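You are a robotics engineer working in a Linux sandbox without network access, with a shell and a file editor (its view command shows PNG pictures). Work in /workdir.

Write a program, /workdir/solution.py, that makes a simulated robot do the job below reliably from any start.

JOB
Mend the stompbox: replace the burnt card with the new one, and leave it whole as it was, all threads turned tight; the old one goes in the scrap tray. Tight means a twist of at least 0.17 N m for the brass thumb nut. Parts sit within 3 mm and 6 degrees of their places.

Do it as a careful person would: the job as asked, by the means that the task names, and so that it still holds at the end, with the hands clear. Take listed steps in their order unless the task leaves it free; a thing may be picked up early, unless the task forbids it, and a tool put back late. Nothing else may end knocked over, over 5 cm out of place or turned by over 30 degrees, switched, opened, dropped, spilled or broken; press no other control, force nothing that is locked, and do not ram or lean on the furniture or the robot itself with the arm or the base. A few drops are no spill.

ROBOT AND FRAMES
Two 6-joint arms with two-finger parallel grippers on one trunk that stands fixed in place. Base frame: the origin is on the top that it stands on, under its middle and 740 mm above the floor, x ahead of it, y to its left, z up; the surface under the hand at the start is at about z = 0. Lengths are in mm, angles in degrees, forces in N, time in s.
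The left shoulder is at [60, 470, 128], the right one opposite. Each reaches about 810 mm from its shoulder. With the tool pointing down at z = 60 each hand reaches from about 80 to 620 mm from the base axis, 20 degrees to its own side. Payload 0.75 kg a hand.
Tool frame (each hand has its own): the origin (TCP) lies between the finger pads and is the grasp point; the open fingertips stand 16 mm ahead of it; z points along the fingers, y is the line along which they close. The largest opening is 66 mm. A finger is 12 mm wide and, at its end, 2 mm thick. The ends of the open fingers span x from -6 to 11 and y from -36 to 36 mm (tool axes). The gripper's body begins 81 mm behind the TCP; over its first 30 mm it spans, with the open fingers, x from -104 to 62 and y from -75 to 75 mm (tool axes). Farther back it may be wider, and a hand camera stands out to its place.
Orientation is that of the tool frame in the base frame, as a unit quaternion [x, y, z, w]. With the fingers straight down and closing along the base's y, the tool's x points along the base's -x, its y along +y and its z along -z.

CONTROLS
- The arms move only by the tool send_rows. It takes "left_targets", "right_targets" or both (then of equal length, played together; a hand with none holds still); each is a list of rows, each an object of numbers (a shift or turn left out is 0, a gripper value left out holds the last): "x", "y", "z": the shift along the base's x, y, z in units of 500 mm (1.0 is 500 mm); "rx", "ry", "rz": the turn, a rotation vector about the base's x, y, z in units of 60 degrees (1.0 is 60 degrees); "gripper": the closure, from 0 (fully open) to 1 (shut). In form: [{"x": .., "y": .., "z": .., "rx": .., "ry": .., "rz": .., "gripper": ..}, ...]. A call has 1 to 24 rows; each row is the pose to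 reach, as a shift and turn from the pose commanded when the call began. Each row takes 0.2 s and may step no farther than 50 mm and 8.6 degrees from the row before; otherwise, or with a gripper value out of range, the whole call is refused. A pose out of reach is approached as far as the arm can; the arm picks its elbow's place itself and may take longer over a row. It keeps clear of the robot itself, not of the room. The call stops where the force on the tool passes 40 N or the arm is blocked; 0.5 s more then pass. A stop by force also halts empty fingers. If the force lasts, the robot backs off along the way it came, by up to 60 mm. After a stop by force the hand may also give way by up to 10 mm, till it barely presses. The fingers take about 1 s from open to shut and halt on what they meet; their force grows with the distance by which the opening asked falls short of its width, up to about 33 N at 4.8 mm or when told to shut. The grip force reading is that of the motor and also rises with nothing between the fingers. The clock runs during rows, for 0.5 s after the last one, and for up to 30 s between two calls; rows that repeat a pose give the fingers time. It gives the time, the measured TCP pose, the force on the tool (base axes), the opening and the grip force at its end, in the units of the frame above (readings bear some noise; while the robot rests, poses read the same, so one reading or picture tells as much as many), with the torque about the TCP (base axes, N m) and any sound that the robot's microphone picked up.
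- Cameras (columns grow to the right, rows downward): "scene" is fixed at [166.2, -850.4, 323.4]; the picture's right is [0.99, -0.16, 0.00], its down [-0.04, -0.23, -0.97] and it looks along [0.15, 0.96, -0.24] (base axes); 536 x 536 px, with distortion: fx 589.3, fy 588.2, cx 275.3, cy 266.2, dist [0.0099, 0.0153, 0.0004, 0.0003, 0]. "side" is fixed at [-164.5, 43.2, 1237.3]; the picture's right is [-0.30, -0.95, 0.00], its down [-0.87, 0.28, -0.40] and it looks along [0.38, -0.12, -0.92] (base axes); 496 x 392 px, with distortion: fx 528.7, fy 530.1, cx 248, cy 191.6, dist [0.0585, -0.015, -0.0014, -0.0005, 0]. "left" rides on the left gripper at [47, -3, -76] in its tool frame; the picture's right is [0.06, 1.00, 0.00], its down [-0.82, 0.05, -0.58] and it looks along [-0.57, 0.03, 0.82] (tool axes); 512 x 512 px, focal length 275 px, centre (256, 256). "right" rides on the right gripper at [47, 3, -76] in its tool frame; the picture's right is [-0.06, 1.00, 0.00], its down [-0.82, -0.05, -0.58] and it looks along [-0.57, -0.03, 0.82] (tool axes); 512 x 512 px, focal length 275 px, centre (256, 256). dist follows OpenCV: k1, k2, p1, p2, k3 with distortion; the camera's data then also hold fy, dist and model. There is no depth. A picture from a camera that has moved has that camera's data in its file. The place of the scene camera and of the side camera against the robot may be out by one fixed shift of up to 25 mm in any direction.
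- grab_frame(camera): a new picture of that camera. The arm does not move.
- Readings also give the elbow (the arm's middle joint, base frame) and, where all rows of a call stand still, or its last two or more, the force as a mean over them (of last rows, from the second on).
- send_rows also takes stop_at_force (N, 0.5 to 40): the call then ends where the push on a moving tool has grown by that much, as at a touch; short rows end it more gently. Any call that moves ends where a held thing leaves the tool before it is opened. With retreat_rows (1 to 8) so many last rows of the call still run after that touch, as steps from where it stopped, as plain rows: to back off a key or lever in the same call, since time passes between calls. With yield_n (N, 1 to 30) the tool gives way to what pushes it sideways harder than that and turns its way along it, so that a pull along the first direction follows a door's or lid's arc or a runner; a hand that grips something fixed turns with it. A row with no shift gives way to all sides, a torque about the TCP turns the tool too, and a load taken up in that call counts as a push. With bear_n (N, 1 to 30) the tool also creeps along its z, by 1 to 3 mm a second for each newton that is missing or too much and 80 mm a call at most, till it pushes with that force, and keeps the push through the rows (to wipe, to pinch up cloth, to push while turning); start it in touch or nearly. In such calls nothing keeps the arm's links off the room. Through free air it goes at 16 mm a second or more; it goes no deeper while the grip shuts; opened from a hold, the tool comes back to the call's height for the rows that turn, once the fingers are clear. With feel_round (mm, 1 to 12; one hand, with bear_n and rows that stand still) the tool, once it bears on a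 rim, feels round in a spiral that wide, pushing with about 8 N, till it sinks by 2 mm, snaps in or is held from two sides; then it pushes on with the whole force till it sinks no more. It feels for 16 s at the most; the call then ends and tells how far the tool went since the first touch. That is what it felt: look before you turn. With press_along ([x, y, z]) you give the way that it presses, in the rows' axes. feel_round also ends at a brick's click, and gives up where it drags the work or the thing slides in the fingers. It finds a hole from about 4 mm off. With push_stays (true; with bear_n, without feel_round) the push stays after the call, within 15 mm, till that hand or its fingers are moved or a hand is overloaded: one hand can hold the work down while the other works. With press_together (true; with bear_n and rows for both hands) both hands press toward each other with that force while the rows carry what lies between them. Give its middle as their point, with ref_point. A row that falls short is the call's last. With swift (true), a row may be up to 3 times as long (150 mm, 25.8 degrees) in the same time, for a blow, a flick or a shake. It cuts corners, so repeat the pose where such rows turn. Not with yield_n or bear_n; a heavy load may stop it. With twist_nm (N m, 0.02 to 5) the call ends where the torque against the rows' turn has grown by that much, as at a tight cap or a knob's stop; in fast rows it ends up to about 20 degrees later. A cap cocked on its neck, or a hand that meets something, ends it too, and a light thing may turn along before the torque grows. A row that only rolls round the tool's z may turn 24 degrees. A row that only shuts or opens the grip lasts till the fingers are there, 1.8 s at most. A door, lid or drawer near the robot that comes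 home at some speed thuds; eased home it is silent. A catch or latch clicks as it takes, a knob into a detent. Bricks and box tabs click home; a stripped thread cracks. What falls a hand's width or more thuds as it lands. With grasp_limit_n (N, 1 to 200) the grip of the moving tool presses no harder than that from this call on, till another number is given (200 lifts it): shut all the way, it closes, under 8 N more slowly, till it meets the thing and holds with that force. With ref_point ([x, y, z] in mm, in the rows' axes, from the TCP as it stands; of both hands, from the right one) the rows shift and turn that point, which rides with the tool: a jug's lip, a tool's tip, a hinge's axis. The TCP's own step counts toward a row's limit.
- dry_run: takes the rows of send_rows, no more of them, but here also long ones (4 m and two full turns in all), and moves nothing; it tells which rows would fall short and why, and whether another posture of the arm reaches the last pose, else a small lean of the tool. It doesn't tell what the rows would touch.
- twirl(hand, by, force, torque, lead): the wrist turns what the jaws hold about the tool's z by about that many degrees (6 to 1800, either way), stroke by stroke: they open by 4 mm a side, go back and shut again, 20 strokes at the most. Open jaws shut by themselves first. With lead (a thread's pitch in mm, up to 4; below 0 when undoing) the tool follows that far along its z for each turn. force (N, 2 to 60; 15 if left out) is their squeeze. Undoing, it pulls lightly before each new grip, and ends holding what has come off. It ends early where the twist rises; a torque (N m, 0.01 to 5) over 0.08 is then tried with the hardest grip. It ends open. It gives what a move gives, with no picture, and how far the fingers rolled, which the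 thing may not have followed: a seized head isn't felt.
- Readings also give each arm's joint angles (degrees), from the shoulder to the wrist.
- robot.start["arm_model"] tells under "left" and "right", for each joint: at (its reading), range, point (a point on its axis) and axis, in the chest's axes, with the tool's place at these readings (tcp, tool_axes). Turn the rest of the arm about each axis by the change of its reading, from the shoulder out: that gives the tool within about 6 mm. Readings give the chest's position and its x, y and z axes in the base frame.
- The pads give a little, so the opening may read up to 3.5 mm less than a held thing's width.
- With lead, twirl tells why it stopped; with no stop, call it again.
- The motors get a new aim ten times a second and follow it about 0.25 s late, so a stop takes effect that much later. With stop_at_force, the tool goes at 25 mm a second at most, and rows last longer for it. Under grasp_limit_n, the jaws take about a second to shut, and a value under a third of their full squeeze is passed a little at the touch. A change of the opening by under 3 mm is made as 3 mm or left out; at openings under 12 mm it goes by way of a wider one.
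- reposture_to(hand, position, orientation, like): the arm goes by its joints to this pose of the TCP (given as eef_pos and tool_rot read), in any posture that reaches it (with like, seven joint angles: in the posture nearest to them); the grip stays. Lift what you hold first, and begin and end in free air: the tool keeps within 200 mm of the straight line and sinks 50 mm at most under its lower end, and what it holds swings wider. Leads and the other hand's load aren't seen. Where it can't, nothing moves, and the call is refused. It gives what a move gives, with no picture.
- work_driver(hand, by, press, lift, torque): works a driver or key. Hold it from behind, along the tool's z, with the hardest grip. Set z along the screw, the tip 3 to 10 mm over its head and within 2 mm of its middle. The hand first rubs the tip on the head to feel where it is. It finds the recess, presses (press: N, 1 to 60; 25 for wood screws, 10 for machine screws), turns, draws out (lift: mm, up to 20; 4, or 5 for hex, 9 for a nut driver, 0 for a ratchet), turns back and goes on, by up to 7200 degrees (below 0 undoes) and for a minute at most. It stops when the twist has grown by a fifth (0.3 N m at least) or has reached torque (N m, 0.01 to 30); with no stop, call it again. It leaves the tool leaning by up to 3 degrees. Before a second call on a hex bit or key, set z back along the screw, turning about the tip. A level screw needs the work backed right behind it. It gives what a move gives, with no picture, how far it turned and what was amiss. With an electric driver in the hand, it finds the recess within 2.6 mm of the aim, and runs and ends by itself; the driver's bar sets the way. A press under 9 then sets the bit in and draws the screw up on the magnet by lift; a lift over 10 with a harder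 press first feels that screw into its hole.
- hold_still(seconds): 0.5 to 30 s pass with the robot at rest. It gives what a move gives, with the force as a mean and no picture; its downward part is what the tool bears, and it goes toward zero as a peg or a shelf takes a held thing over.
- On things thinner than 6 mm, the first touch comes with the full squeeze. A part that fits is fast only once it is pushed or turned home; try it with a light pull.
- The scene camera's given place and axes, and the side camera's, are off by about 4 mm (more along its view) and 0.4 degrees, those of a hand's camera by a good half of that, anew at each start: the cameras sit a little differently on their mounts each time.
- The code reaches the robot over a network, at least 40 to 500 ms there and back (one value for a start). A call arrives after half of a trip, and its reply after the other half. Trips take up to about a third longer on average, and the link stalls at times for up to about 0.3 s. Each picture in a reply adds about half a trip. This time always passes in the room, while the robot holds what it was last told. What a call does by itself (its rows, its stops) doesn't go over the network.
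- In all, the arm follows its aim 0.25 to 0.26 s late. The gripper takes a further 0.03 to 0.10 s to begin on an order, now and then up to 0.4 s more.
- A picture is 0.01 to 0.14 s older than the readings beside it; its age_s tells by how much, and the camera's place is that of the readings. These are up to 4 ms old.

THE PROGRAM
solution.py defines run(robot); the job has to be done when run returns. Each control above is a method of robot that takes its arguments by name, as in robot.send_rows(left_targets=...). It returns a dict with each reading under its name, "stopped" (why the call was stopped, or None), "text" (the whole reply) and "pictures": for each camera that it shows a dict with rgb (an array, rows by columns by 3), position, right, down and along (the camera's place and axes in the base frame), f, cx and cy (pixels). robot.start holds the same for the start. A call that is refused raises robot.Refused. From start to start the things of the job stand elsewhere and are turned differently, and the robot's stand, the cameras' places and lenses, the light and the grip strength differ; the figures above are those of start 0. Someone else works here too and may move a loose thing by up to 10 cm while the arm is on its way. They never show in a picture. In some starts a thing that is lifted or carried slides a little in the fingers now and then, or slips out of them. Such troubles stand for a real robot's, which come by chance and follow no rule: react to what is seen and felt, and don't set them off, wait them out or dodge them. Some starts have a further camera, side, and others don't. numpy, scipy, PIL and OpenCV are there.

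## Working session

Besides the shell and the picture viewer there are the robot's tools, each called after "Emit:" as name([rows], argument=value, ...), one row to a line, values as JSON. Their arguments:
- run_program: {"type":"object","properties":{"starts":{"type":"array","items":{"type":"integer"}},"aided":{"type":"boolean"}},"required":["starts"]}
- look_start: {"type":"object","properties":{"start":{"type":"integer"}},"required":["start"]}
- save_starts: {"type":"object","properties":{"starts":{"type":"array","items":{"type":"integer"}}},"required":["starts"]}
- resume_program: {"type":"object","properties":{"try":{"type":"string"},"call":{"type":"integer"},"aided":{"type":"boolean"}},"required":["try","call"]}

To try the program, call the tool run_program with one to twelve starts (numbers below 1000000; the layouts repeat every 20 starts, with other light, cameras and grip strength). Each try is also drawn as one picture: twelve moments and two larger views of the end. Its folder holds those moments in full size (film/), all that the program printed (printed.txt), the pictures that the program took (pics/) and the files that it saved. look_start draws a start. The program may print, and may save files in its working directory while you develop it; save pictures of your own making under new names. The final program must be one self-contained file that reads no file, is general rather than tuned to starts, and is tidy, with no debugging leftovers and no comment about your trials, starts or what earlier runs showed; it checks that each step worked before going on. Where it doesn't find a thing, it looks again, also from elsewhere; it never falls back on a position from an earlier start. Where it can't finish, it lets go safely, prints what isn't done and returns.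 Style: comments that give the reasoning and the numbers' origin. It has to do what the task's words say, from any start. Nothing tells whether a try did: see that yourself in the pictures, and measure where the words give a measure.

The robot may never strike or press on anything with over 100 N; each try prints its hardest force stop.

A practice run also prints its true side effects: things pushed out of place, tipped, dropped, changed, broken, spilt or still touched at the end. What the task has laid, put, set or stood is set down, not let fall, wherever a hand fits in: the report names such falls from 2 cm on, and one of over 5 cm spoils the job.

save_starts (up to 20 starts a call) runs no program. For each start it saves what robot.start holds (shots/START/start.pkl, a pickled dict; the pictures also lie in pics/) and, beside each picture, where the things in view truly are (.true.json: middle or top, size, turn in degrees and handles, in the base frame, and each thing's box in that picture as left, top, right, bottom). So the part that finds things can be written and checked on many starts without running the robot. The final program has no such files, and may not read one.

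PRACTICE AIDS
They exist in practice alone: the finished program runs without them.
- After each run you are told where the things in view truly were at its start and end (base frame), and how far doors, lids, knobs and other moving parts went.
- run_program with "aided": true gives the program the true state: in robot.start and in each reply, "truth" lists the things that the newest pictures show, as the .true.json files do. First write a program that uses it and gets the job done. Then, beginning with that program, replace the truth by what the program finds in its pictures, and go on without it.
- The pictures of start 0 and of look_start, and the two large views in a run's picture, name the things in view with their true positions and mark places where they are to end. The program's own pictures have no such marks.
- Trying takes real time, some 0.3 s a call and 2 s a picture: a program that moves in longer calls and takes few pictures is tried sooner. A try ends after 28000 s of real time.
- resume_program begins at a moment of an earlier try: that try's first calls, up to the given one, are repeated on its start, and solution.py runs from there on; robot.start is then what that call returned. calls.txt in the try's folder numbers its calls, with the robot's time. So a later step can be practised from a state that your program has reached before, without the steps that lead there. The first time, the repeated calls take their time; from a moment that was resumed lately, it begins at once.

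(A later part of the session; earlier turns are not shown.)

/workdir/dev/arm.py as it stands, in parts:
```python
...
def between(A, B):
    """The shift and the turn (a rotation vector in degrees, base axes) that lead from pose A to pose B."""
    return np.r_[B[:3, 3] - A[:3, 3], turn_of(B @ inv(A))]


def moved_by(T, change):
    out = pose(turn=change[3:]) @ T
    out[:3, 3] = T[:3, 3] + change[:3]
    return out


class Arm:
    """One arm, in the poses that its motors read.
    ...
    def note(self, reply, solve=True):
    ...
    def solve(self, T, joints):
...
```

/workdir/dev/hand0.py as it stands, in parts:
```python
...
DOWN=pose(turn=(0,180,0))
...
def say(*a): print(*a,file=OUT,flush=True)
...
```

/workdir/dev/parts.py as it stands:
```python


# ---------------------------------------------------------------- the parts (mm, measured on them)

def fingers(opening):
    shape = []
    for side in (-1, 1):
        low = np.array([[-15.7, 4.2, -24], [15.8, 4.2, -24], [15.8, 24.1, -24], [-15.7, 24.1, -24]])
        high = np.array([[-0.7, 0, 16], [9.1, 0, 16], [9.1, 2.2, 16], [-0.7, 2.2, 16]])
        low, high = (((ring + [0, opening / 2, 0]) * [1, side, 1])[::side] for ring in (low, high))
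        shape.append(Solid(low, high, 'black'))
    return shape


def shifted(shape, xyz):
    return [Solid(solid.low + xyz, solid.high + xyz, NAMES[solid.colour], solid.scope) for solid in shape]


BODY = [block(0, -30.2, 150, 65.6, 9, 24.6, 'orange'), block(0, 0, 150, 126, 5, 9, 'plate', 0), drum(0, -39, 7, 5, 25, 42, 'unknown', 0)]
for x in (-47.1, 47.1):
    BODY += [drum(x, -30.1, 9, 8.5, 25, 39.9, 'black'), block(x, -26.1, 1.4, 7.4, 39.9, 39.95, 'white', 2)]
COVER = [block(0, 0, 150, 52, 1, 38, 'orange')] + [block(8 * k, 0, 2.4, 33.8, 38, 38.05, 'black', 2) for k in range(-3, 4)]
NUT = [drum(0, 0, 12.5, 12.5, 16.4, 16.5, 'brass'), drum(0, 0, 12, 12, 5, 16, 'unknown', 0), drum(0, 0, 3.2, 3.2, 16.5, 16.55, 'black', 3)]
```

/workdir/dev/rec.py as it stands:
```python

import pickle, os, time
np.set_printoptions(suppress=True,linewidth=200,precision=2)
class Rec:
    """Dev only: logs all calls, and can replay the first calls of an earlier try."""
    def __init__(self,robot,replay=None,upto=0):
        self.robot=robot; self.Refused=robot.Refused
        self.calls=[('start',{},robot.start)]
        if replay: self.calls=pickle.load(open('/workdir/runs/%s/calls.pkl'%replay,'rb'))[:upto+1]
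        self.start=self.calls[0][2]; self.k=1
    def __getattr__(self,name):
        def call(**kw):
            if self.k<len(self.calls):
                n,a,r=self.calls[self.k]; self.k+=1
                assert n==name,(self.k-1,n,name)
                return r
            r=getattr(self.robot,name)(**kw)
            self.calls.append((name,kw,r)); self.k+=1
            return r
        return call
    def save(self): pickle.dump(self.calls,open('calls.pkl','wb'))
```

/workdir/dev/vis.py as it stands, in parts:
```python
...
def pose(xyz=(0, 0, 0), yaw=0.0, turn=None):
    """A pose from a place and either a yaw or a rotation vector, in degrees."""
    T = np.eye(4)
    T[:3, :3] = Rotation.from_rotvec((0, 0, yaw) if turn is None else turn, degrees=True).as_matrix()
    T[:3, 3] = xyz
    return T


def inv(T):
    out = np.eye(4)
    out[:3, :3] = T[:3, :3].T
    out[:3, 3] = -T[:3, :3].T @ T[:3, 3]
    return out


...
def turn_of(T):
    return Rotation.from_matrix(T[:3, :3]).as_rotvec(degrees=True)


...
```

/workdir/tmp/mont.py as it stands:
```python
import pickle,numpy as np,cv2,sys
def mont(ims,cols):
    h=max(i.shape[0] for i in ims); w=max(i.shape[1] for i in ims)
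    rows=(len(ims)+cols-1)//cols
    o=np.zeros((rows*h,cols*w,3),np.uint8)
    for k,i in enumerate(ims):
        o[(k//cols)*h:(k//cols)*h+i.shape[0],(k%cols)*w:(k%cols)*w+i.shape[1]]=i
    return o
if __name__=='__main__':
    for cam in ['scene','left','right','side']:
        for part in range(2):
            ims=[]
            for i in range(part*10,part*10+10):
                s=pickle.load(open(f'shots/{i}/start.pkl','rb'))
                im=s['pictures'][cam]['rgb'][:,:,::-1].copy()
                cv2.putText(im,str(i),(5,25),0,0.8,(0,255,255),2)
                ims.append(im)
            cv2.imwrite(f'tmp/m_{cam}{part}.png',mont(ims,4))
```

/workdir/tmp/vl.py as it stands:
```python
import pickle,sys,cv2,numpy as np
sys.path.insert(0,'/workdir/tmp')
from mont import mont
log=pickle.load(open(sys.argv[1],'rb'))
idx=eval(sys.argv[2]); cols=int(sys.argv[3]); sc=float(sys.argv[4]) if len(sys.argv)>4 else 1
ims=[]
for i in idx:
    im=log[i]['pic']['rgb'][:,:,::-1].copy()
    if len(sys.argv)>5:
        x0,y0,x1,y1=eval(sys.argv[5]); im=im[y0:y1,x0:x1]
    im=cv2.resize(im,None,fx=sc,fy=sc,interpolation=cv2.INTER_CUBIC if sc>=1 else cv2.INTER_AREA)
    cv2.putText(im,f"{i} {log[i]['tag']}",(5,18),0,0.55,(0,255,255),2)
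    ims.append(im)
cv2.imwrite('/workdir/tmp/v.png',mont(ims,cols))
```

```bash
cd /workdir && cat runs/010_start9/log.txt | cut -c1-300;  python3 tmp/vl.py runs/010_start9/log.pkl "range(3,15)" 4 1.0 "(120,120,380,330)"
```

```text
left mount [ 47.19   1.09 -75.35] 0.6774193548387096
right mount [ 45.03   4.14 -75.61] 0.6888111888111889
box share 0.75 597 W [232.23  26.21   2.21] -124.07 tilt 0.0 lean [ 3.33 -3.02  0.  ] tool in part [ -7.21  20.77 124.92]
box share 0.76 507 W [234.74  24.13   2.74] -123.66 tilt 0.0 lean [ 3.82 -2.78 -0.02] tool in part [-54.93  33.51  98.88]
over nut share 0.70 459 W [234.96  23.76   3.22] -123.44 tilt 0.0 lean [ 3.85 -2.72 -0.02] tool in part [-55.97  33.61  85.22]
at nut share 0.68 428 W [235.27  23.64   3.18] -123.41 tilt 0.0 lean [ 3.78 -2.84 -0.02] tool in part [-56.18  33.1   71.48]
11 at 13.5 None [293.5  52.5  74.9] f [2.3, -4.5, 0.4] tqz 0.01 w 36.0 0.1 q6 23.9 lag [ 1.06 -2.34  2.78  0.19 -0.75 -0.1 ] {} [([239.0, 29.0, 29.0], -125.0), ([299.0, 55.0, 55.0], -125.0), ([234.0, -36.0, 55.0], -125.0)]
12 preroll 16.0 None [291.4  54.6  77.9] f [-5.7, 9.0, -1.3] tqz -0.08 w 36.0 0.0 q6 -65.8 lag [ 3.16 -4.44 -0.22 -1.26 -2.04 -0.35] {} [([239.0, 29.0, 29.0], -125.0), ([299.0, 55.0, 55.0], -125.0), ([234.0, -36.0, 55.0], -125.0)]
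14 grip 17.3 None [293.7  54.1  78.4] f [-4.8, 7.3, -0.2] tqz -0.09 w 23.9 32.4 q6 -66.4 lag [ 0.86 -3.94 -0.72 -0.75 -2.01 -0.2 ] {} [([239.0, 30.0, 29.0], -125.0), ([298.0, 57.0, 55.0], -125.0), ([234.0, -35.0, 55.0], -125.0)]
16 turn5 18.5 None [293.7  54.2  78.4] f [-3.6, 5.8, 0.0] tqz 0.17 w 23.9 32.9 q6 -62.2 lag [ 0.86 -4.04 -0.72 -0.85 -2.03  0.69] {} [([239.0, 30.0, 29.0], -125.0), ([298.0, 57.0, 55.0], -120.0), ([234.0, -35.0, 55.0], -125.0)]
17 turn5 19.5 None [293.7  54.2  78.4] f [0.7, 1.7, 1.9] tqz 0.16 w 23.9 32.7 q6 -57.4 lag [ 0.86 -4.04 -0.72 -0.86 -2.02  0.84] {} [([239.0, 30.0, 29.0], -125.0), ([298.0, 57.0, 55.0], -115.0), ([234.0, -35.0, 55.0], -125.0)]
18 turn5 20.5 None [293.6  54.2  78.4] f [-1.4, 2.7, 1.7] tqz 0.14 w 23.9 32.8 q6 -52.3 lag [ 0.96 -4.04 -0.72 -0.87 -2.03  0.72] {} [([239.0, 30.0, 29.0], -125.0), ([298.0, 57.0, 55.0], -110.0), ([234.0, -35.0, 55.0], -125.0)]
19 turn5 21.5 None [293.6  54.2  78.4] f [1.1, -1.5, 4.7] tqz 0.13 w 23.9 32.6 q6 -47.4 lag [ 0.96 -4.04 -0.72 -0.71 -2.06  0.72] {} [([239.0, 30.0, 29.0], -125.0), ([298.0, 57.0, 55.0], -105.0), ([234.0, -35.0, 55.0], -125.0)]
20 turn5 22.5 None [293.6  54.2  78.5] f [3.0, -5.4, 6.4] tqz 0.12 w 23.9 33.2 q6 -42.2 lag [ 0.96 -4.04 -0.82 -0.71 -2.08  0.58] {} [([239.0, 30.0, 29.0], -125.0), ([298.0, 57.0, 55.0], -100.0), ([234.0, -35.0, 55.0], -125.0)]
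21 turn5 23.8 None [293.6  54.2  78.5] f [2.0, -2.6, 5.0] tqz 0.14 w 23.9 32.3 q6 -37.1 lag [ 0.96 -4.04 -0.82 -0.53 -1.95  0.46] {} [([239.0, 30.0, 29.0], -125.0), ([298.0, 57.0, 55.0], -95.0), ([234.0, -35.0, 55.0], -125.0)]
22 turn 26.1 None [292.4  53.8  77.8] f [-6.1, 9.5, -0.3] tqz 0.11 w 23.9 32.9 q6 115.3 lag [ 2.16 -3.64 -0.12 -1.18  0.75  0.12] {} [([239.0, 30.0, 29.0], -125.0), ([298.0, 57.0, 56.0], 54.0), ([234.0, -35.0, 55.0], -125.0)]
24 open 27.3 None [292.8  53.8  77.8] f [-0.8, 4.1, 0.5] tqz -0.02 w 33.8 0.0 q6 115.3 lag [ 1.76 -3.64 -0.12 -1.14  0.91  0.12] {} [([239.0, 30.0, 29.0], -125.0), ([298.0, 57.0, 56.0], 54.0), ([234.0, -35.0, 55.0], -125.0)]
25 back 29.9 None [290.   53.9  77.5] f [-6.7, 9.0, -1.3] tqz -0.07 w 33.8 0.1 q6 -66.2 lag [ 4.56 -3.74  0.18 -1.   -2.27 -0.04] {} [([239.0, 30.0, 29.0], -125.0), ([298.0, 57.0, 56.0], 54.0), ([234.0, -35.0, 55.0], -125.0)]
26 grip 30.9 None [292.1  53.5  77.8] f [-5.6, 9.1, 0.2] tqz -0.04 w 23.9 32.8 q6 -66.3 lag [ 2.46 -3.34 -0.12 -0.95 -2.12 -0.04] {} [([239.0, 31.0, 29.0], -124.0), ([298.0, 58.0, 56.0], 55.0), ([235.0, -34.0, 55.0], -124.0)]
27 turn 33.6 None [293.2  56.3  77.6] f [-5.6, 10.5, 0.0] tqz 0.10 w 23.9 33.0 q6 115.5 lag [ 1.36 -6.14  0.08 -1.49  0.58 -0.28] {} [([239.0, 31.0, 29.0], -124.0), ([298.0, 58.0, 56.0], -126.0), ([235.0, -34.0, 55.0], -124.0)]
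29 open 34.7 None [293.5  56.4  77.4] f [-5.6, 8.9, -1.3] tqz -0.11 w 33.8 0.0 q6 115.6 lag [ 1.06 -6.24  0.28 -1.55  0.68 -0.38] {} [([239.0, 31.0, 29.0], -124.0), ([298.0, 58.0, 56.0], -126.0), ([235.0, -34.0, 55.0], -124.0)]
30 back 37.3 None [290.3  54.   77.8] f [-6.7, 8.3, -1.3] tqz -0.01 w 33.8 0.0 q6 -66.3 lag [ 4.26 -3.84 -0.12 -0.99 -2.27  0.06] {} [([239.0, 31.0, 29.0], -124.0), ([298.0, 58.0, 56.0], -130.0), ([235.0, -34.0, 55.0], -124.0)]
31 grip 38.3 None [291.6  54.   78.1] f [-4.8, 7.7, 0.5] tqz -0.03 w 23.9 32.8 q6 -66.4 lag [ 2.96 -3.84 -0.42 -0.85 -2.06  0.06] {} [([239.0, 31.0, 29.0], -124.0), ([297.0, 59.0, 56.0], -129.0), ([235.0, -34.0, 55.0], -124.0)]
32 turn 41.0 None [293.3  57.4  77.6] f [-6.4, 11.5, -0.4] tqz 0.09 w 23.8 32.8 q6 115.0 lag [ 1.26 -7.24  0.08 -1.59  0.54  0.14] {} [([239.0, 31.0, 29.0], -124.0), ([298.0, 59.0, 57.0], 48.0), ([235.0, -34.0, 55.0], -124.0)]
34 open 42.1 None [294.7  56.   77.6] f [-4.6, 9.6, -1.1] tqz 0.09 w 33.8 0.1 q6 115.7 lag [-0.14 -5.84  0.08 -1.55  0.67 -0.48] {} [([239.0, 31.0, 29.0], -124.0), ([298.0, 59.0, 57.0], 48.0), ([235.0, -34.0, 55.0], -124.0)]
35 back 44.7 None [290.2  54.1  77.5] f [-6.6, 8.9, -0.7] tqz -0.10 w 33.8 0.1 q6 -66.4 lag [ 4.36 -3.94  0.18 -1.09 -2.32  0.17] {} [([239.0, 31.0, 29.0], -124.0), ([298.0, 59.0, 57.0], 42.0), ([235.0, -34.0, 55.0], -124.0)]
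36 grip 45.8 None [291.5  54.   77.6] f [-4.9, 7.1, 1.0] tqz -0.02 w 23.6 33.9 q6 -66.5 lag [ 3.06 -3.84  0.08 -1.05 -2.17  0.16] {} [([239.0, 31.0, 29.0], -124.0), ([297.0, 60.0, 57.0], 43.0), ([235.0, -34.0, 55.0], -124.0)]
37 turn 48.4 None [293.8  58.2  77.4] f [-4.8, 11.2, 0.3] tqz 0.08 w 23.4 33.3 q6 114.9 lag [ 0.76 -8.04  0.28 -1.64  0.38  0.04] {} [([239.0, 31.0, 29.0], -124.0), ([298.0, 59.0, 57.0], -140.0), ([235.0, -34.0, 55.0], -124.0)]
39 open 49.5 None [293.6  56.4  77.5] f [-4.2, 7.2, 0.3] tqz 0.05 w 34.4 0.0 q6 115.4 lag [ 0.96 -6.24  0.18 -1.45  0.74 -0.13] {} [([239.0, 31.0, 29.0], -124.0), ([298.0, 59.0, 57.0], -140.0), ([235.0, -34.0, 55.0], -124.0)]
40 back 52.1 None [290.2  54.1  77.5] f [-5.5, 9.2, -0.5] tqz -0.09 w 34.4 0.1 q6 -66.1 lag [ 4.36 -3.94  0.18 -1.2  -2.39 -0.18] {} [([239.0, 31.0, 29.0], -124.0), ([298.0, 59.0, 57.0], -154.0), ([235.0, -34.0, 55.0], -124.0)]
41 grip 53.1 None [291.3  54.2  77.6] f [-5.7, 6.6, 0.1] tqz -0.03 w 23.9 33.4 q6 -66.2 lag [ 3.26 -4.04  0.08 -1.11 -2.07 -0.04] {} [([239.0, 32.0, 29.0], -124.0), ([297.0, 60.0, 57.0], -154.0), ([236.0, -33.0, 55.0], -124.0)]
42 turn 55.8 None [294.   58.2  77.3] f [-7.0, 12.1, -0.6] tqz 0.10 w 23.9 32.9 q6 115.0 lag [ 0.56 -8.04  0.38 -1.99  0.32  0.05] {} [([239.0, 31.0, 29.0], -124.0), ([298.0, 60.0, 58.0], 26.0), ([236.0, -33.0, 55.0], -124.0)]
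44 open 56.9 None [294.2  55.7  78.2] f [-4.2, 8.9, 0.4] tqz 0.04 w 33.8 0.0 q6 115.6 lag [ 0.36 -5.54 -0.52 -1.6   0.78 -0.23] {} [([239.0, 31.0, 29.0], -124.0), ([298.0, 60.0, 58.0], 26.0), ([236.0, -33.0, 55.0], -124.0)]
45 back 59.5 None [291.   53.9  77.6] f [-5.3, 9.8, -2.0] tqz -0.06 w 33.8 0.1 q6 -66.2 lag [ 3.56 -3.74  0.08 -1.05 -2.17 -0.04] {} [([239.0, 31.0, 29.0], -124.0), ([298.0, 60.0, 58.0], -5.0), ([236.0, -33.0, 55.0], -124.0)]
46 grip 60.5 None [291.5  53.9  77.7] f [-4.6, 7.3, -0.2] tqz -0.03 w 23.9 32.4 q6 -66.3 lag [ 3.06 -3.74 -0.02 -0.95 -2.12 -0.04] {} [([239.0, 32.0, 29.0], -124.0), ([298.0, 60.0, 58.0], -5.0), ([236.0, -33.0, 55.0], -124.0)]
47 turn 63.2 None [294.4  58.1  77.2] f [-3.4, 11.0, -0.2] tqz 0.06 w 23.9 32.7 q6 115.4 lag [ 0.16 -7.94  0.48 -2.01  0.57 -0.21] {} [([240.0, 31.0, 29.0], -124.0), ([298.0, 59.0, 58.0], 175.0), ([236.0, -33.0, 55.0], -124.0)]
49 open 64.4 None [294.8  56.8  77.3] f [-4.9, 7.4, -0.8] tqz 0.13 w 33.8 0.1 q6 115.3 lag [-0.24 -6.64  0.38 -1.55  0.68 -0.22] {} [([240.0, 31.0, 29.0], -124.0), ([298.0, 59.0, 58.0], 175.0), ([236.0, -33.0, 55.0], -124.0)]
50 back 67.0 None [290.6  53.9  77.6] f [-5.1, 8.1, -0.8] tqz -0.06 w 33.8 0.1 q6 -66.2 lag [ 3.96 -3.74  0.08 -1.   -2.28 -0.09] {} [([240.0, 31.0, 29.0], -124.0), ([298.0, 59.0, 58.0], 161.0), ([236.0, -33.0, 55.0], -124.0)]
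51 grip 68.0 None [291.4  53.5  77.7] f [-4.7, 7.7, 0.6] tqz -0.03 w 23.6 33.5 q6 -66.1 lag [ 3.16 -3.34 -0.02 -0.95 -2.12 -0.2 ] {} [([239.0, 32.0, 29.0], -124.0), ([298.0, 60.0, 58.0], 161.0), ([236.0, -33.0, 55.0], -124.0)]
52 turn 70.7 None [294.9  58.3  77.3] f [-5.8, 13.2, 0.7] tqz 0.05 w 23.4 32.6 q6 115.3 lag [-0.34 -8.14  0.38 -1.8   0.67 -0.22] {} [([240.0, 31.0, 29.0], -124.0), ([299.0, 59.0, 59.0], -20.0), ([236.0, -33.0, 55.0], -124.0)]
54 open 71.9 None [294.6  56.4  77.5] f [-3.5, 6.9, 0.6] tqz 0.07 w 34.4 0.2 q6 115.4 lag [-0.04 -6.24  0.18 -1.35  0.79 -0.29] {} [([240.0, 31.0, 29.0], -124.0), ([299.0, 59.0, 59.0], -20.0), ([236.0, -33.0, 55.0], -124.0)]
55 back 74.5 None [290.1  54.   77.2] f [-6.4, 9.3, -1.5] tqz -0.09 w 34.4 0.1 q6 -66.2 lag [ 4.46 -3.84  0.48 -1.1  -2.32 -0.03] {} [([240.0, 31.0, 29.0], -124.0), ([299.0, 59.0, 59.0], -41.0), ([236.0, -33.0, 55.0], -124.0)]
56 grip 75.5 None [291.5  53.8  77.7] f [-5.1, 7.2, -1.3] tqz -0.03 w 23.9 32.9 q6 -66.2 lag [ 3.06 -3.64 -0.02 -1.11 -2.07 -0.04] {} [([240.0, 32.0, 29.0], -124.0), ([298.0, 60.0, 59.0], -40.0), ([236.0, -33.0, 55.0], -124.0)]
57 turn 78.1 None [295.6  59.2  77.3] f [-5.7, 11.7, 0.3] tqz 0.13 w 23.8 33.4 q6 114.9 lag [-1.04 -9.04  0.38 -1.85  0.53  0.04] {} [([240.0, 32.0, 29.0], -124.0), ([299.0, 60.0, 59.0], 137.0), ([236.0, -33.0, 55.0], -124.0)]
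59 open 79.3 None [293.4  56.4  77.3] f [-3.9, 8.1, -0.1] tqz 0.09 w 33.7 0.0 q6 115.5 lag [ 1.16 -6.24  0.38 -1.7   0.73 -0.12] {} [([240.0, 32.0, 29.0], -124.0), ([299.0, 60.0, 59.0], 137.0), ([236.0, -33.0, 55.0], -124.0)]
60 back 82.0 None [289.6  53.7  77.5] f [-6.2, 10.0, -1.0] tqz -0.10 w 33.7 0.0 q6 -66.1 lag [ 4.96 -3.54  0.18 -1.1  -2.32 -0.03] {} [([240.0, 32.0, 29.0], -124.0), ([299.0, 59.0, 59.0], 106.0), ([236.0, -33.0, 55.0], -124.0)]
61 grip 83.0 None [291.2  53.5  77.5] f [-4.6, 7.5, -0.7] tqz -0.08 w 23.8 33.1 q6 -66.2 lag [ 3.36 -3.34  0.18 -1.   -2.28 -0.09] {} [([240.0, 32.0, 29.0], -124.0), ([298.0, 61.0, 59.0], 107.0), ([236.0, -33.0, 55.0], -124.0)]
62 turn 85.6 None [296.6  59.6  77.2] f [-1.3, 5.7, 2.0] tqz 0.10 w 23.6 32.9 q6 115.3 lag [-2.04 -9.44  0.48 -2.06  0.66 -0.37] {} [([240.0, 32.0, 29.0], -124.0), ([299.0, 59.0, 60.0], -78.0), ([236.0, -33.0, 55.0], -124.0)]
```

View /workdir/tmp/v.png

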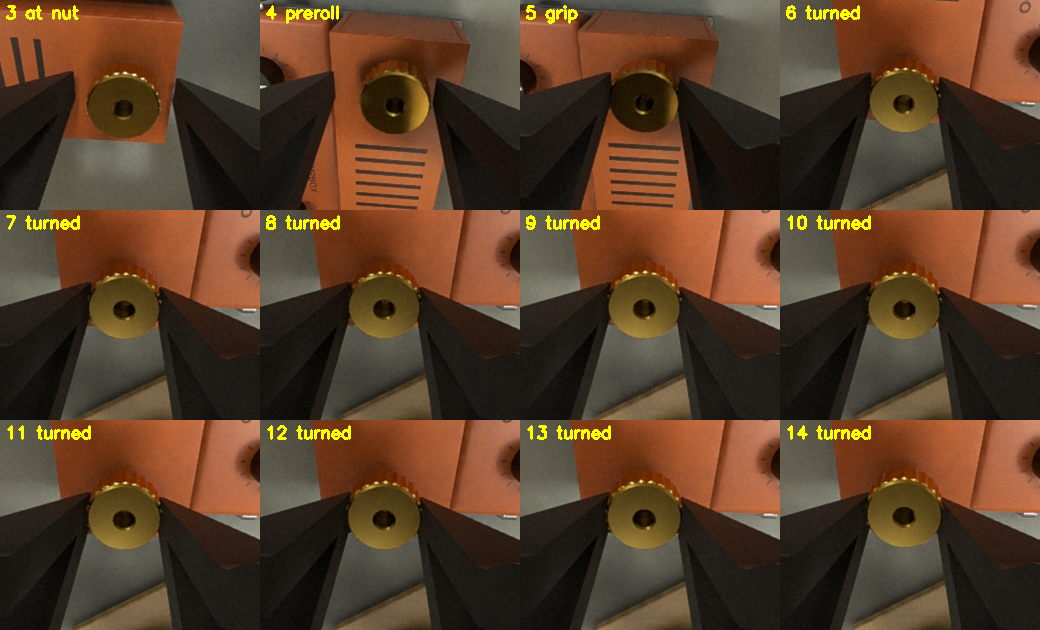

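```bash
cd /workdir && cat > tmp/t10.py <<'EOF'
import sys,pickle
sys.path[:0]=['/workdir/tmp','/workdir/dev']
exec(open('dev/vis.py').read()+open('dev/arm.py').read())
np.set_printoptions(suppress=True,linewidth=200,precision=2)
c=pickle.load(open('runs/010_start9/calls.pkl','rb'))
class Rb: start=c[0][2]
A=Arm(Rb,'left')
print(A.read)
C=A.read.copy(); C[:3,:3]=pose(turn=(0,180,0))[:3,:3]
for i,(n,kw,r) in enumerate(c):
    if n=='send_rows' and 'left_targets' in kw:
        row=kw['left_targets'][-1]
        ch=np.array([row[k] for k in ('x','y','z','rx','ry','rz')])*([500]*3+[60]*3)
        C=moved_by(C,ch); A.note(r)
        if i<36: print(i,A.joints,'cmd-read',A.solve(C,A.joints)-A.joints,between(A.read,C))
import glob
for f in sorted(glob.glob('shots/*/start.pkl'))[:20]:
    s=pickle.load(open(f,'rb'))
    print(f,s['left_eef_pos'],s['left_tool_rot'],s['right_eef_pos'],s['right_tool_rot'])
EOF
python3 tmp/t10.py
```

```text
[[ -1.     0.01  -0.02 328.7 ]
 [  0.01   1.     0.02 127.5 ]
 [  0.02   0.02  -1.   217.3 ]
 [  0.     0.     0.     1.  ]]
2 [66.53 27.92 69.39  0.48 83.18 31.26] cmd-read [-0.05 -0.66  0.55 -0.05 -1.75  0.46] [ 2.08 -3.27  2.8  -1.69 -0.78  0.52]
4 [58.94 25.11 79.02  4.95 74.08 23.97] cmd-read [ 0.08 -0.82  0.82  0.17 -1.27  0.11] [-0.52 -1.32  2.79 -1.15 -0.53  0.18]
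6 [58.89 25.66 80.83  5.   71.9  23.5 ] cmd-read [ 0.12 -0.71  0.59 -0.17 -1.51  0.53] [ 1.15 -2.51  3.04 -1.26 -0.97  0.48]
7 [58.94 25.56 80.95  4.7  71.37 23.62] cmd-read [ 0.07 -0.61  0.44 -0.06 -1.05  0.41] [ 0.71 -1.75  2.99 -0.99 -0.67  0.41]
9 [58.96 26.48 82.3   4.53 69.73 23.9 ] cmd-read [ 0.07 -0.67  0.5   0.11 -1.6   0.31] [ 1.19 -3.5   3.31 -1.53 -0.84  0.4 ]
10 [58.91 26.48 82.18  4.82 69.46 23.86] cmd-read [ 0.12 -0.66  0.57 -0.18 -1.42  0.38] [ 1.06 -2.34  2.78 -1.16 -0.92  0.31]
12 [ 58.85  27.04  80.63   5.09  72.42 -65.81] cmd-read [-0.13  0.02  0.04  0.25 -1.61 -0.42] [ 3.16 -4.44 -0.22 -1.45 -0.65 -0.07]
14 [ 58.54  27.04  80.56   5.36  72.1  -66.37] cmd-read [ 0.18  0.02  0.11 -0.02 -1.28  0.14] [ 0.86 -3.94 -0.72 -0.93 -0.63  0.07]
16 [ 58.55  27.13  80.41   5.34  72.31 -62.23] cmd-read [ 0.16 -0.14  0.39  0.06 -1.67  0.96] [ 0.86 -4.04 -0.72 -1.14 -0.66  0.97]
17 [ 58.55  27.13  80.4    5.33  72.33 -57.39] cmd-read [ 0.14 -0.23  0.54  0.11 -1.86  1.08] [ 0.86 -4.04 -0.72 -1.27 -0.69  1.13]
18 [ 58.56  27.12  80.41   5.33  72.32 -52.26] cmd-read [ 0.12 -0.3   0.66  0.14 -2.03  0.92] [ 0.96 -4.04 -0.72 -1.39 -0.74  1.02]
19 [ 58.51  27.04  80.55   5.46  72.15 -47.35] cmd-read [ 0.16 -0.3   0.66  0.04 -2.03  1.  ] [ 0.96 -4.04 -0.72 -1.34 -0.82  1.02]
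20 [ 58.5   27.03  80.55   5.48  72.15 -42.22] cmd-read [ 0.17 -0.37  0.8   0.03 -2.22  0.85] [ 0.96 -4.04 -0.82 -1.44 -0.9   0.89]
21 [ 58.51  26.88  80.81   5.47  71.81 -37.12] cmd-read [ 0.17 -0.29  0.68  0.04 -2.06  0.75] [ 0.96 -4.04 -0.82 -1.36 -0.84  0.78]
22 [ 59.82  26.22  81.93   2.57  70.29 115.31] cmd-read [ 0.01  0.05 -0.03 -0.02 -1.19  0.51] [ 2.16 -3.64 -0.12 -0.98 -0.59  0.54]
24 [ 59.83  26.18  81.99   2.45  70.15 115.35] cmd-read [ 0.01  0.09 -0.09  0.09 -1.04  0.47] [ 1.76 -3.64 -0.12 -0.93 -0.44  0.53]
25 [ 58.9   27.    80.81   5.46  72.21 -66.2 ] cmd-read [-0.17  0.07 -0.14 -0.11 -1.4  -0.02] [ 4.56 -3.74  0.18 -1.18 -0.89  0.24]
26 [ 58.75  27.17  80.46   5.34  72.28 -66.3 ] cmd-read [-0.03 -0.11  0.21  0.   -1.47  0.08] [ 2.46 -3.34 -0.12 -1.13 -0.73  0.23]
27 [ 59.59  26.12  82.13   2.55  70.54 115.5 ] cmd-read [ 0.24  0.15 -0.23 -0.01 -1.43  0.32] [ 1.36 -6.14  0.08 -1.28 -0.77  0.13]
29 [ 59.6   26.14  82.13   2.43  70.51 115.65] cmd-read [ 0.23  0.13 -0.23  0.12 -1.4   0.17] [ 1.06 -6.24  0.28 -1.34 -0.67  0.03]
30 [ 58.86  26.99  80.76   5.46  72.28 -66.34] cmd-read [-0.13  0.07 -0.08 -0.12 -1.46  0.11] [ 4.26 -3.84 -0.12 -1.17 -0.89  0.34]
31 [ 58.77  26.95  80.77   5.36  72.08 -66.4 ] cmd-read [-0.04  0.12 -0.1  -0.01 -1.27  0.18] [ 2.96 -3.84 -0.42 -1.03 -0.68  0.33]
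32 [ 59.51  26.03  82.27   2.55  70.61 115.01] cmd-read [ 0.32  0.24 -0.37 -0.01 -1.51  0.81] [ 1.26 -7.24  0.08 -1.38 -0.81  0.55]
34 [ 59.5   26.3   81.82   2.42  70.66 115.65] cmd-read [ 0.33 -0.04  0.09  0.12 -1.55  0.16] [-0.14 -5.84  0.08 -1.34 -0.67 -0.07]
35 [ 58.87  27.06  80.7    5.45  72.38 -66.42] cmd-read [-0.14 -0.   -0.02 -0.11 -1.57  0.2 ] [ 4.36 -3.94  0.18 -1.27 -0.94  0.45]
shots/0/start.pkl [349.5, 42.1, 216.1] [0.003, 1.0, 0.009, -0.006] [328.0, -259.3, 263.0] [0.0, 1.0, -0.006, -0.008]
shots/1/start.pkl [372.6, 188.7, 217.5] [0.002, 1.0, 0.007, -0.009] [325.4, -134.7, 246.3] [-0.003, 1.0, -0.009, -0.007]
shots/10/start.pkl [331.7, 122.3, 244.5] [0.003, 1.0, 0.008, -0.006] [327.7, -128.3, 217.8] [-0.003, 1.0, -0.008, -0.007]
shots/11/start.pkl [328.5, 130.4, 250.1] [0.003, 1.0, 0.008, -0.007] [299.8, -186.3, 259.2] [-0.004, 1.0, -0.006, -0.007]
shots/12/start.pkl [334.8, 111.5, 254.7] [0.003, 1.0, 0.009, -0.008] [324.6, -135.8, 217.2] [-0.003, 1.0, -0.009, -0.008]
shots/13/start.pkl [325.2, 136.9, 217.8] [0.004, 1.0, 0.009, -0.007] [263.4, -117.4, 275.6] [-0.003, 1.0, -0.009, -0.006]
shots/14/start.pkl [327.7, 130.9, 217.8] [0.003, 1.0, 0.009, -0.006] [311.5, -165.2, 242.0] [-0.003, 1.0, -0.008, -0.007]
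shots/15/start.pkl [315.7, 161.1, 282.7] [0.002, 1.0, 0.009, -0.007] [333.9, -110.5, 217.5] [-0.004, 1.0, -0.008, -0.006]
shots/16/start.pkl [294.7, 196.0, 258.0] [0.003, 1.0, 0.008, -0.006] [330.0, -123.3, 263.5] [-0.003, 1.0, -0.008, -0.006]
shots/17/start.pkl [366.9, 199.5, 217.5] [0.002, 1.0, 0.008, -0.009] [324.2, -137.2, 217.8] [-0.003, 1.0, -0.009, -0.007]
shots/18/start.pkl [324.9, 137.3, 217.2] [0.003, 1.0, 0.009, -0.008] [326.8, -130.8, 218.1] [-0.004, 1.0, -0.007, -0.006]
shots/19/start.pkl [341.0, 90.6, 216.9] [0.003, 1.0, 0.009, -0.007] [349.8, -227.1, 218.9] [-0.002, 1.0, -0.006, -0.008]
shots/2/start.pkl [317.0, 156.6, 218.4] [0.003, 1.0, 0.008, -0.007] [314.6, -158.7, 218.5] [-0.005, 1.0, -0.006, -0.007]
shots/3/start.pkl [302.7, 184.3, 264.4] [0.001, 1.0, 0.009, -0.007] [346.9, -55.3, 215.6] [-0.004, 1.0, -0.011, -0.008]
shots/4/start.pkl [349.3, 229.4, 218.5] [0.001, 1.0, 0.006, -0.008] [334.4, -107.5, 217.2] [-0.004, 1.0, -0.009, -0.007]
shots/5/start.pkl [332.9, 116.9, 217.7] [0.003, 1.0, 0.009, -0.007] [314.9, -159.7, 265.9] [-0.002, 1.0, -0.008, -0.006]
shots/6/start.pkl [339.2, 95.8, 217.5] [0.003, 1.0, 0.009, -0.007] [316.4, -156.6, 273.3] [-0.003, 1.0, -0.008, -0.007]
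shots/7/start.pkl [326.7, 261.4, 272.9] [0.002, 1.0, 0.006, -0.008] [346.5, -58.7, 236.5] [-0.004, 1.0, -0.01, -0.007]
shots/8/start.pkl [303.0, 182.9, 274.7] [0.002, 1.0, 0.008, -0.007] [274.4, -86.9, 277.5] [-0.003, 1.0, -0.01, -0.005]
shots/9/start.pkl [328.7, 127.5, 217.3] [0.003, 1.0, 0.009, -0.008] [326.0, -133.1, 218.0] [-0.003, 1.0, -0.008, -0.007]
```

```bash
cd /workdir && cat > tmp/t11.py <<'EOF'
import pickle,glob,json,numpy as np
for k in range(20):
    T={}
    for f in glob.glob(f'shots/{k}/pics/*.true.json'):
        j=json.load(open(f)); j=j if isinstance(j,list) else j.get('things',j)
        for t in j:
            if 'centre' in t: T[t['name']]=t
    b=T['stompbox']; a=np.radians(b['yaw']); R=np.array([[np.cos(a),-np.sin(a)],[np.sin(a),np.cos(a)]])
    P=lambda x,y: np.array(b['centre'][:2])+R@[x,y]
    d=lambda p: '%3d/%3d'%(np.hypot(p[0]-60,p[1]-470),np.hypot(p[0]-60,p[1]+470))
    g=lambda n: (T[n]['centre'][:2],d(T[n]['centre'])) if n in T else None
    print(k,b['centre'][:2],b['yaw'],'nuts',d(P(-56,33)),d(P(56,33)),'sock',d(P(0,33)),'card',g('new card'),'tray',g('scrap tray'),'leaf',T.get('stompbox leaflet',{}).get('centre'),T.get('stompbox leaflet',{}).get('yaw'))
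EOF
python3 tmp/t11.py
```

```text
0 [238.0, -70.0] -42.0 nuts 503/488 603/456 sock 552/469 card ([344.0, 157.0], '422/688') tray ([361.0, -273.0], '801/359') leaf [633.0, -27.0, 133.0] -85.0
1 [396.0, 21.0] -98.0 nuts 547/659 623/562 sock 584/610 card ([353.0, 229.0], '379/757') tray ([348.0, -203.0], '732/392') leaf [616.0, 0.0, 133.0] -80.0
2 [190.0, -7.0] -94.0 nuts 455/542 558/434 sock 506/488 card ([308.0, 237.0], '340/749') tray ([313.0, -199.0], '715/370') leaf [591.0, -22.0, 133.0] -87.0
3 [282.0, 59.0] -70.0 nuts 418/637 527/558 sock 473/596 card ([246.0, 276.0], '268/768') tray ([261.0, -188.0], '688/346') leaf [533.0, 42.0, 133.0] -93.0
4 [163.0, 19.0] -55.0 nuts 398/562 504/489 sock 451/524 card ([300.0, 208.0], '355/719') tray ([313.0, -190.0], '706/377') leaf [562.0, -13.0, 133.0] -78.0
5 [205.0, 20.0] -148.0 nuts 495/534 520/447 sock 504/489 card ([355.0, 235.0], '377/764') tray ([345.0, -234.0], '759/370') leaf [618.0, 18.0, 133.0] -79.0
6 [356.0, -21.0] -66.0 nuts 523/596 633/539 sock 578/565 card ([309.0, 230.0], '345/742') tray ([290.0, -231.0], '737/331') leaf [575.0, 3.0, 133.0] -92.0
7 [179.0, 66.0] -59.0 nuts 359/612 469/534 sock 414/572 card ([263.0, 258.0], '293/755') tray ([242.0, -181.0], '675/341') leaf [521.0, 31.0, 133.0] -94.0
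8 [344.0, 72.0] -139.0 nuts 519/654 529/547 sock 521/600 card ([303.0, 274.0], '312/782') tray ([292.0, -156.0], '667/390') leaf [573.0, 29.0, 133.0] -91.0
9 [239.0, 29.0] -125.0 nuts 477/577 534/467 sock 503/522 card ([360.0, 213.0], '395/745') tray ([360.0, -227.0], '758/386') leaf [649.0, -9.0, 133.0] -93.0
10 [217.0, -1.0] -97.0 nuts 463/556 561/448 sock 511/502 card ([308.0, 236.0], '340/748') tray ([292.0, -204.0], '712/352') leaf [573.0, 27.0, 133.0] -96.0
11 [340.0, -27.0] -66.0 nuts 519/583 629/524 sock 574/551 card ([305.0, 166.0], '390/681') tray ([312.0, -237.0], '750/343') leaf [590.0, -42.0, 133.0] -84.0
12 [391.0, -18.0] -97.0 nuts 572/625 653/530 sock 611/577 card ([362.0, 165.0], '429/703') tray ([361.0, -231.0], '762/384') leaf [614.0, -67.0, 133.0] -93.0
13 [359.0, 25.0] -61.0 nuts 484/635 595/582 sock 539/607 card ([306.0, 229.0], '344/741') tray ([313.0, -226.0], '740/351') leaf [590.0, -29.0, 133.0] -96.0
14 [229.0, 8.0] -158.0 nuts 526/523 529/445 sock 524/482 card ([303.0, 211.0], '355/723') tray ([306.0, -233.0], '744/341') leaf [575.0, -10.0, 133.0] -95.0
15 [312.0, 25.0] -122.0 nuts 517/609 568/497 sock 540/553 card ([296.0, 227.0], '338/735') tray ([295.0, -219.0], '727/343') leaf [563.0, 24.0, 133.0] -92.0
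16 [186.0, 14.0] -52.0 nuts 408/560 514/496 sock 461/526 card ([294.0, 211.0], '349/720') tray ([307.0, -187.0], '701/375') leaf [573.0, 17.0, 133.0] -78.0
17 [184.0, 3.0] -38.0 nuts 418/542 511/501 sock 464/519 card ([297.0, 223.0], '342/732') tray ([294.0, -209.0], '718/350') leaf [561.0, -31.0, 133.0] -105.0
18 [223.0, -3.0] -142.0 nuts 517/527 551/429 sock 531/477 card ([306.0, 227.0], '345/739') tray ([313.0, -223.0], '737/353') leaf [566.0, 28.0, 133.0] -89.0
19 [270.0, -26.0] -105.0 nuts 518/552 603/444 sock 559/498 card ([312.0, 208.0], '363/723') tray ([285.0, -206.0], '712/346') leaf [565.0, -8.0, 133.0] -89.0
```

```bash
cd /workdir && cat > dev/e8.py <<'EOF'
def run(robot):
  robot=Rec(robot)
  try:
    L=Arm(robot,'left')
    def show(tag,r,C=None):
        L.note(r); say(tag,r['t'],r['stopped'],L.read[:3,3],turn_of(L.read@inv(DOWN)),L.joints,'f',r['left_ft_force'],{k:v for k,v in r.items() if not k.startswith(('left_','right_','chest','left joints','right joints')) and k not in('t','text','stopped','truth','pictures','arm_model')})
        if C is not None: say('   cmd-read',L.solve(C,L.joints)-L.joints,between(L.read,C))
    show('start',robot.start)
    r=robot.dry_run(left_targets=[dict(x=0.01),dict(x=0.1),dict(x=2.0)]); say({k:v for k,v in r.items() if k!='truth'})
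    r=robot.dry_run(left_targets=[dict(x=0.01)]); say({k:v for k,v in r.items() if k!='truth'})
    q=[0,1,0,0]
    for p in ([330,130,228],[330,130,228],[330,130,230],[330,200,150],[330,200,150],[400,330,100],[200,330,100]):
        r=robot.reposture_to(hand='left',position=p,orientation=q,like=L.reply['left_joint angles'])
        C=pose(p)@DOWN
        show('repos %s'%p,r,C)
    say(r['text'][-300:])
    for dz in (5,-10,5):
        r=robot.send_rows(left_targets=[dict(z=dz/500)]*2); C=pose((0,0,dz))@C; show('dz',r,C)
    r=robot.send_rows(left_targets=[dict(z=-50/500)]*2,); C=pose((0,0,-50))@C; show('dz',r,C)
    r=robot.send_rows(left_targets=[dict(z=-20/500,gripper=1)]*2,); C=pose((0,0,-20))@C; show('dz',r,C)
    for k in range(14):
        r=robot.send_rows(left_targets=[dict(z=-3/500)]*2,); C=pose((0,0,-3))@C; show('press',r,C)
        if r['stopped']: break
    for k in range(8):
        r=robot.send_rows(left_targets=[dict(z=6/500)]*2,); C=pose((0,0,6))@C; show('up',r,C)
    r=robot.send_rows(left_targets=[dict(z=-k*3/500) for k in range(1,15)],stop_at_force=8); show('stop',r,C); say(r['text'][-300:])
    r=robot.send_rows(left_targets=[dict(z=0)]*2); show('still',r,C)
    r=robot.send_rows(left_targets=[dict(z=30/500)]*2); show('up30',r,C)
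  finally:
    robot.save()
EOF
cat dev/vis.py dev/arm.py dev/parts.py dev/hand0.py dev/rec.py dev/e8.py > solution.py
```

```text
(no output)
```

Emit:
run_program(starts=[9], aided=true)

```text
start 9: the program ran to its end; ended at 34 s after 32 calls; force stops 1, the hardest at 41 N; side effects: none; picture: runs/011_start9/film.png
truly, at the start (base frame, mm): stompbox middle [239.0, 29.0, 29.0], turned -125.0 degrees; stompbox cover middle [266.0, 10.0, 28.0], turned -125.0 degrees; new card middle [360.0, 213.0, 22.0], turned -87.0 degrees; brass thumb nut middle [299.0, 55.0, 55.0], turned -125.0 degrees; brass thumb nut middle [234.0, -36.0, 55.0], turned -125.0 degrees; scrap tray top [360.0, -227.0, 4.0], turned -89.0 degrees; spares board middle [348.0, 212.0, 8.0], turned -87.0 degrees; scrap tray middle [360.0, -227.0, 13.0], turned -89.0 degrees; stompbox leaflet middle [649.0, -9.0, 133.0], turned -93.0 degrees; red synth plug middle [320.0, 455.0, 7.0], turned -90.0 degrees; blue synth plug middle [320.0, -456.0, 7.0], turned -90.0 degrees; red synth plug middle [320.0, 480.0, 7.0], turned -90.0 degrees; blue synth plug middle [320.0, -481.0, 7.0], turned -90.0 degrees; red synth lead middle [436.0, 468.0, 2.0]; blue synth lead middle [436.0, -468.0, 2.0]; yellow synth plug middle [320.0, 502.0, 7.0], turned -90.0 degrees
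truly, at the end (base frame, mm): stompbox middle [239.0, 29.0, 29.0], turned -125.0 degrees; stompbox cover middle [266.0, 10.0, 28.0], turned -125.0 degrees; new card middle [360.0, 213.0, 22.0], turned -87.0 degrees; brass thumb nut middle [299.0, 55.0, 55.0], turned -125.0 degrees; brass thumb nut middle [234.0, -36.0, 55.0], turned -125.0 degrees; scrap tray top [360.0, -227.0, 4.0], turned -89.0 degrees; red synth plug middle [320.0, 455.0, 7.0], turned -90.0 degrees; red synth plug middle [320.0, 480.0, 7.0], turned -90.0 degrees; spares board middle [348.0, 212.0, 8.0], turned -87.0 degrees; yellow synth plug middle [320.0, 502.0, 7.0], turned -90.0 degrees; yellow synth plug middle [320.0, 526.0, 7.0], turned -90.0 degrees; scrap tray middle [360.0, -227.0, 13.0], turned -89.0 degrees; purple synth plug middle [320.0, 548.0, 7.0], turned -90.0 degrees; purple synth plug middle [320.0, 572.0, 7.0], turned -90.0 degrees; red synth lead middle [436.0, 468.0, 2.0]; yellow synth lead middle [436.0, 514.0, 2.0]
```

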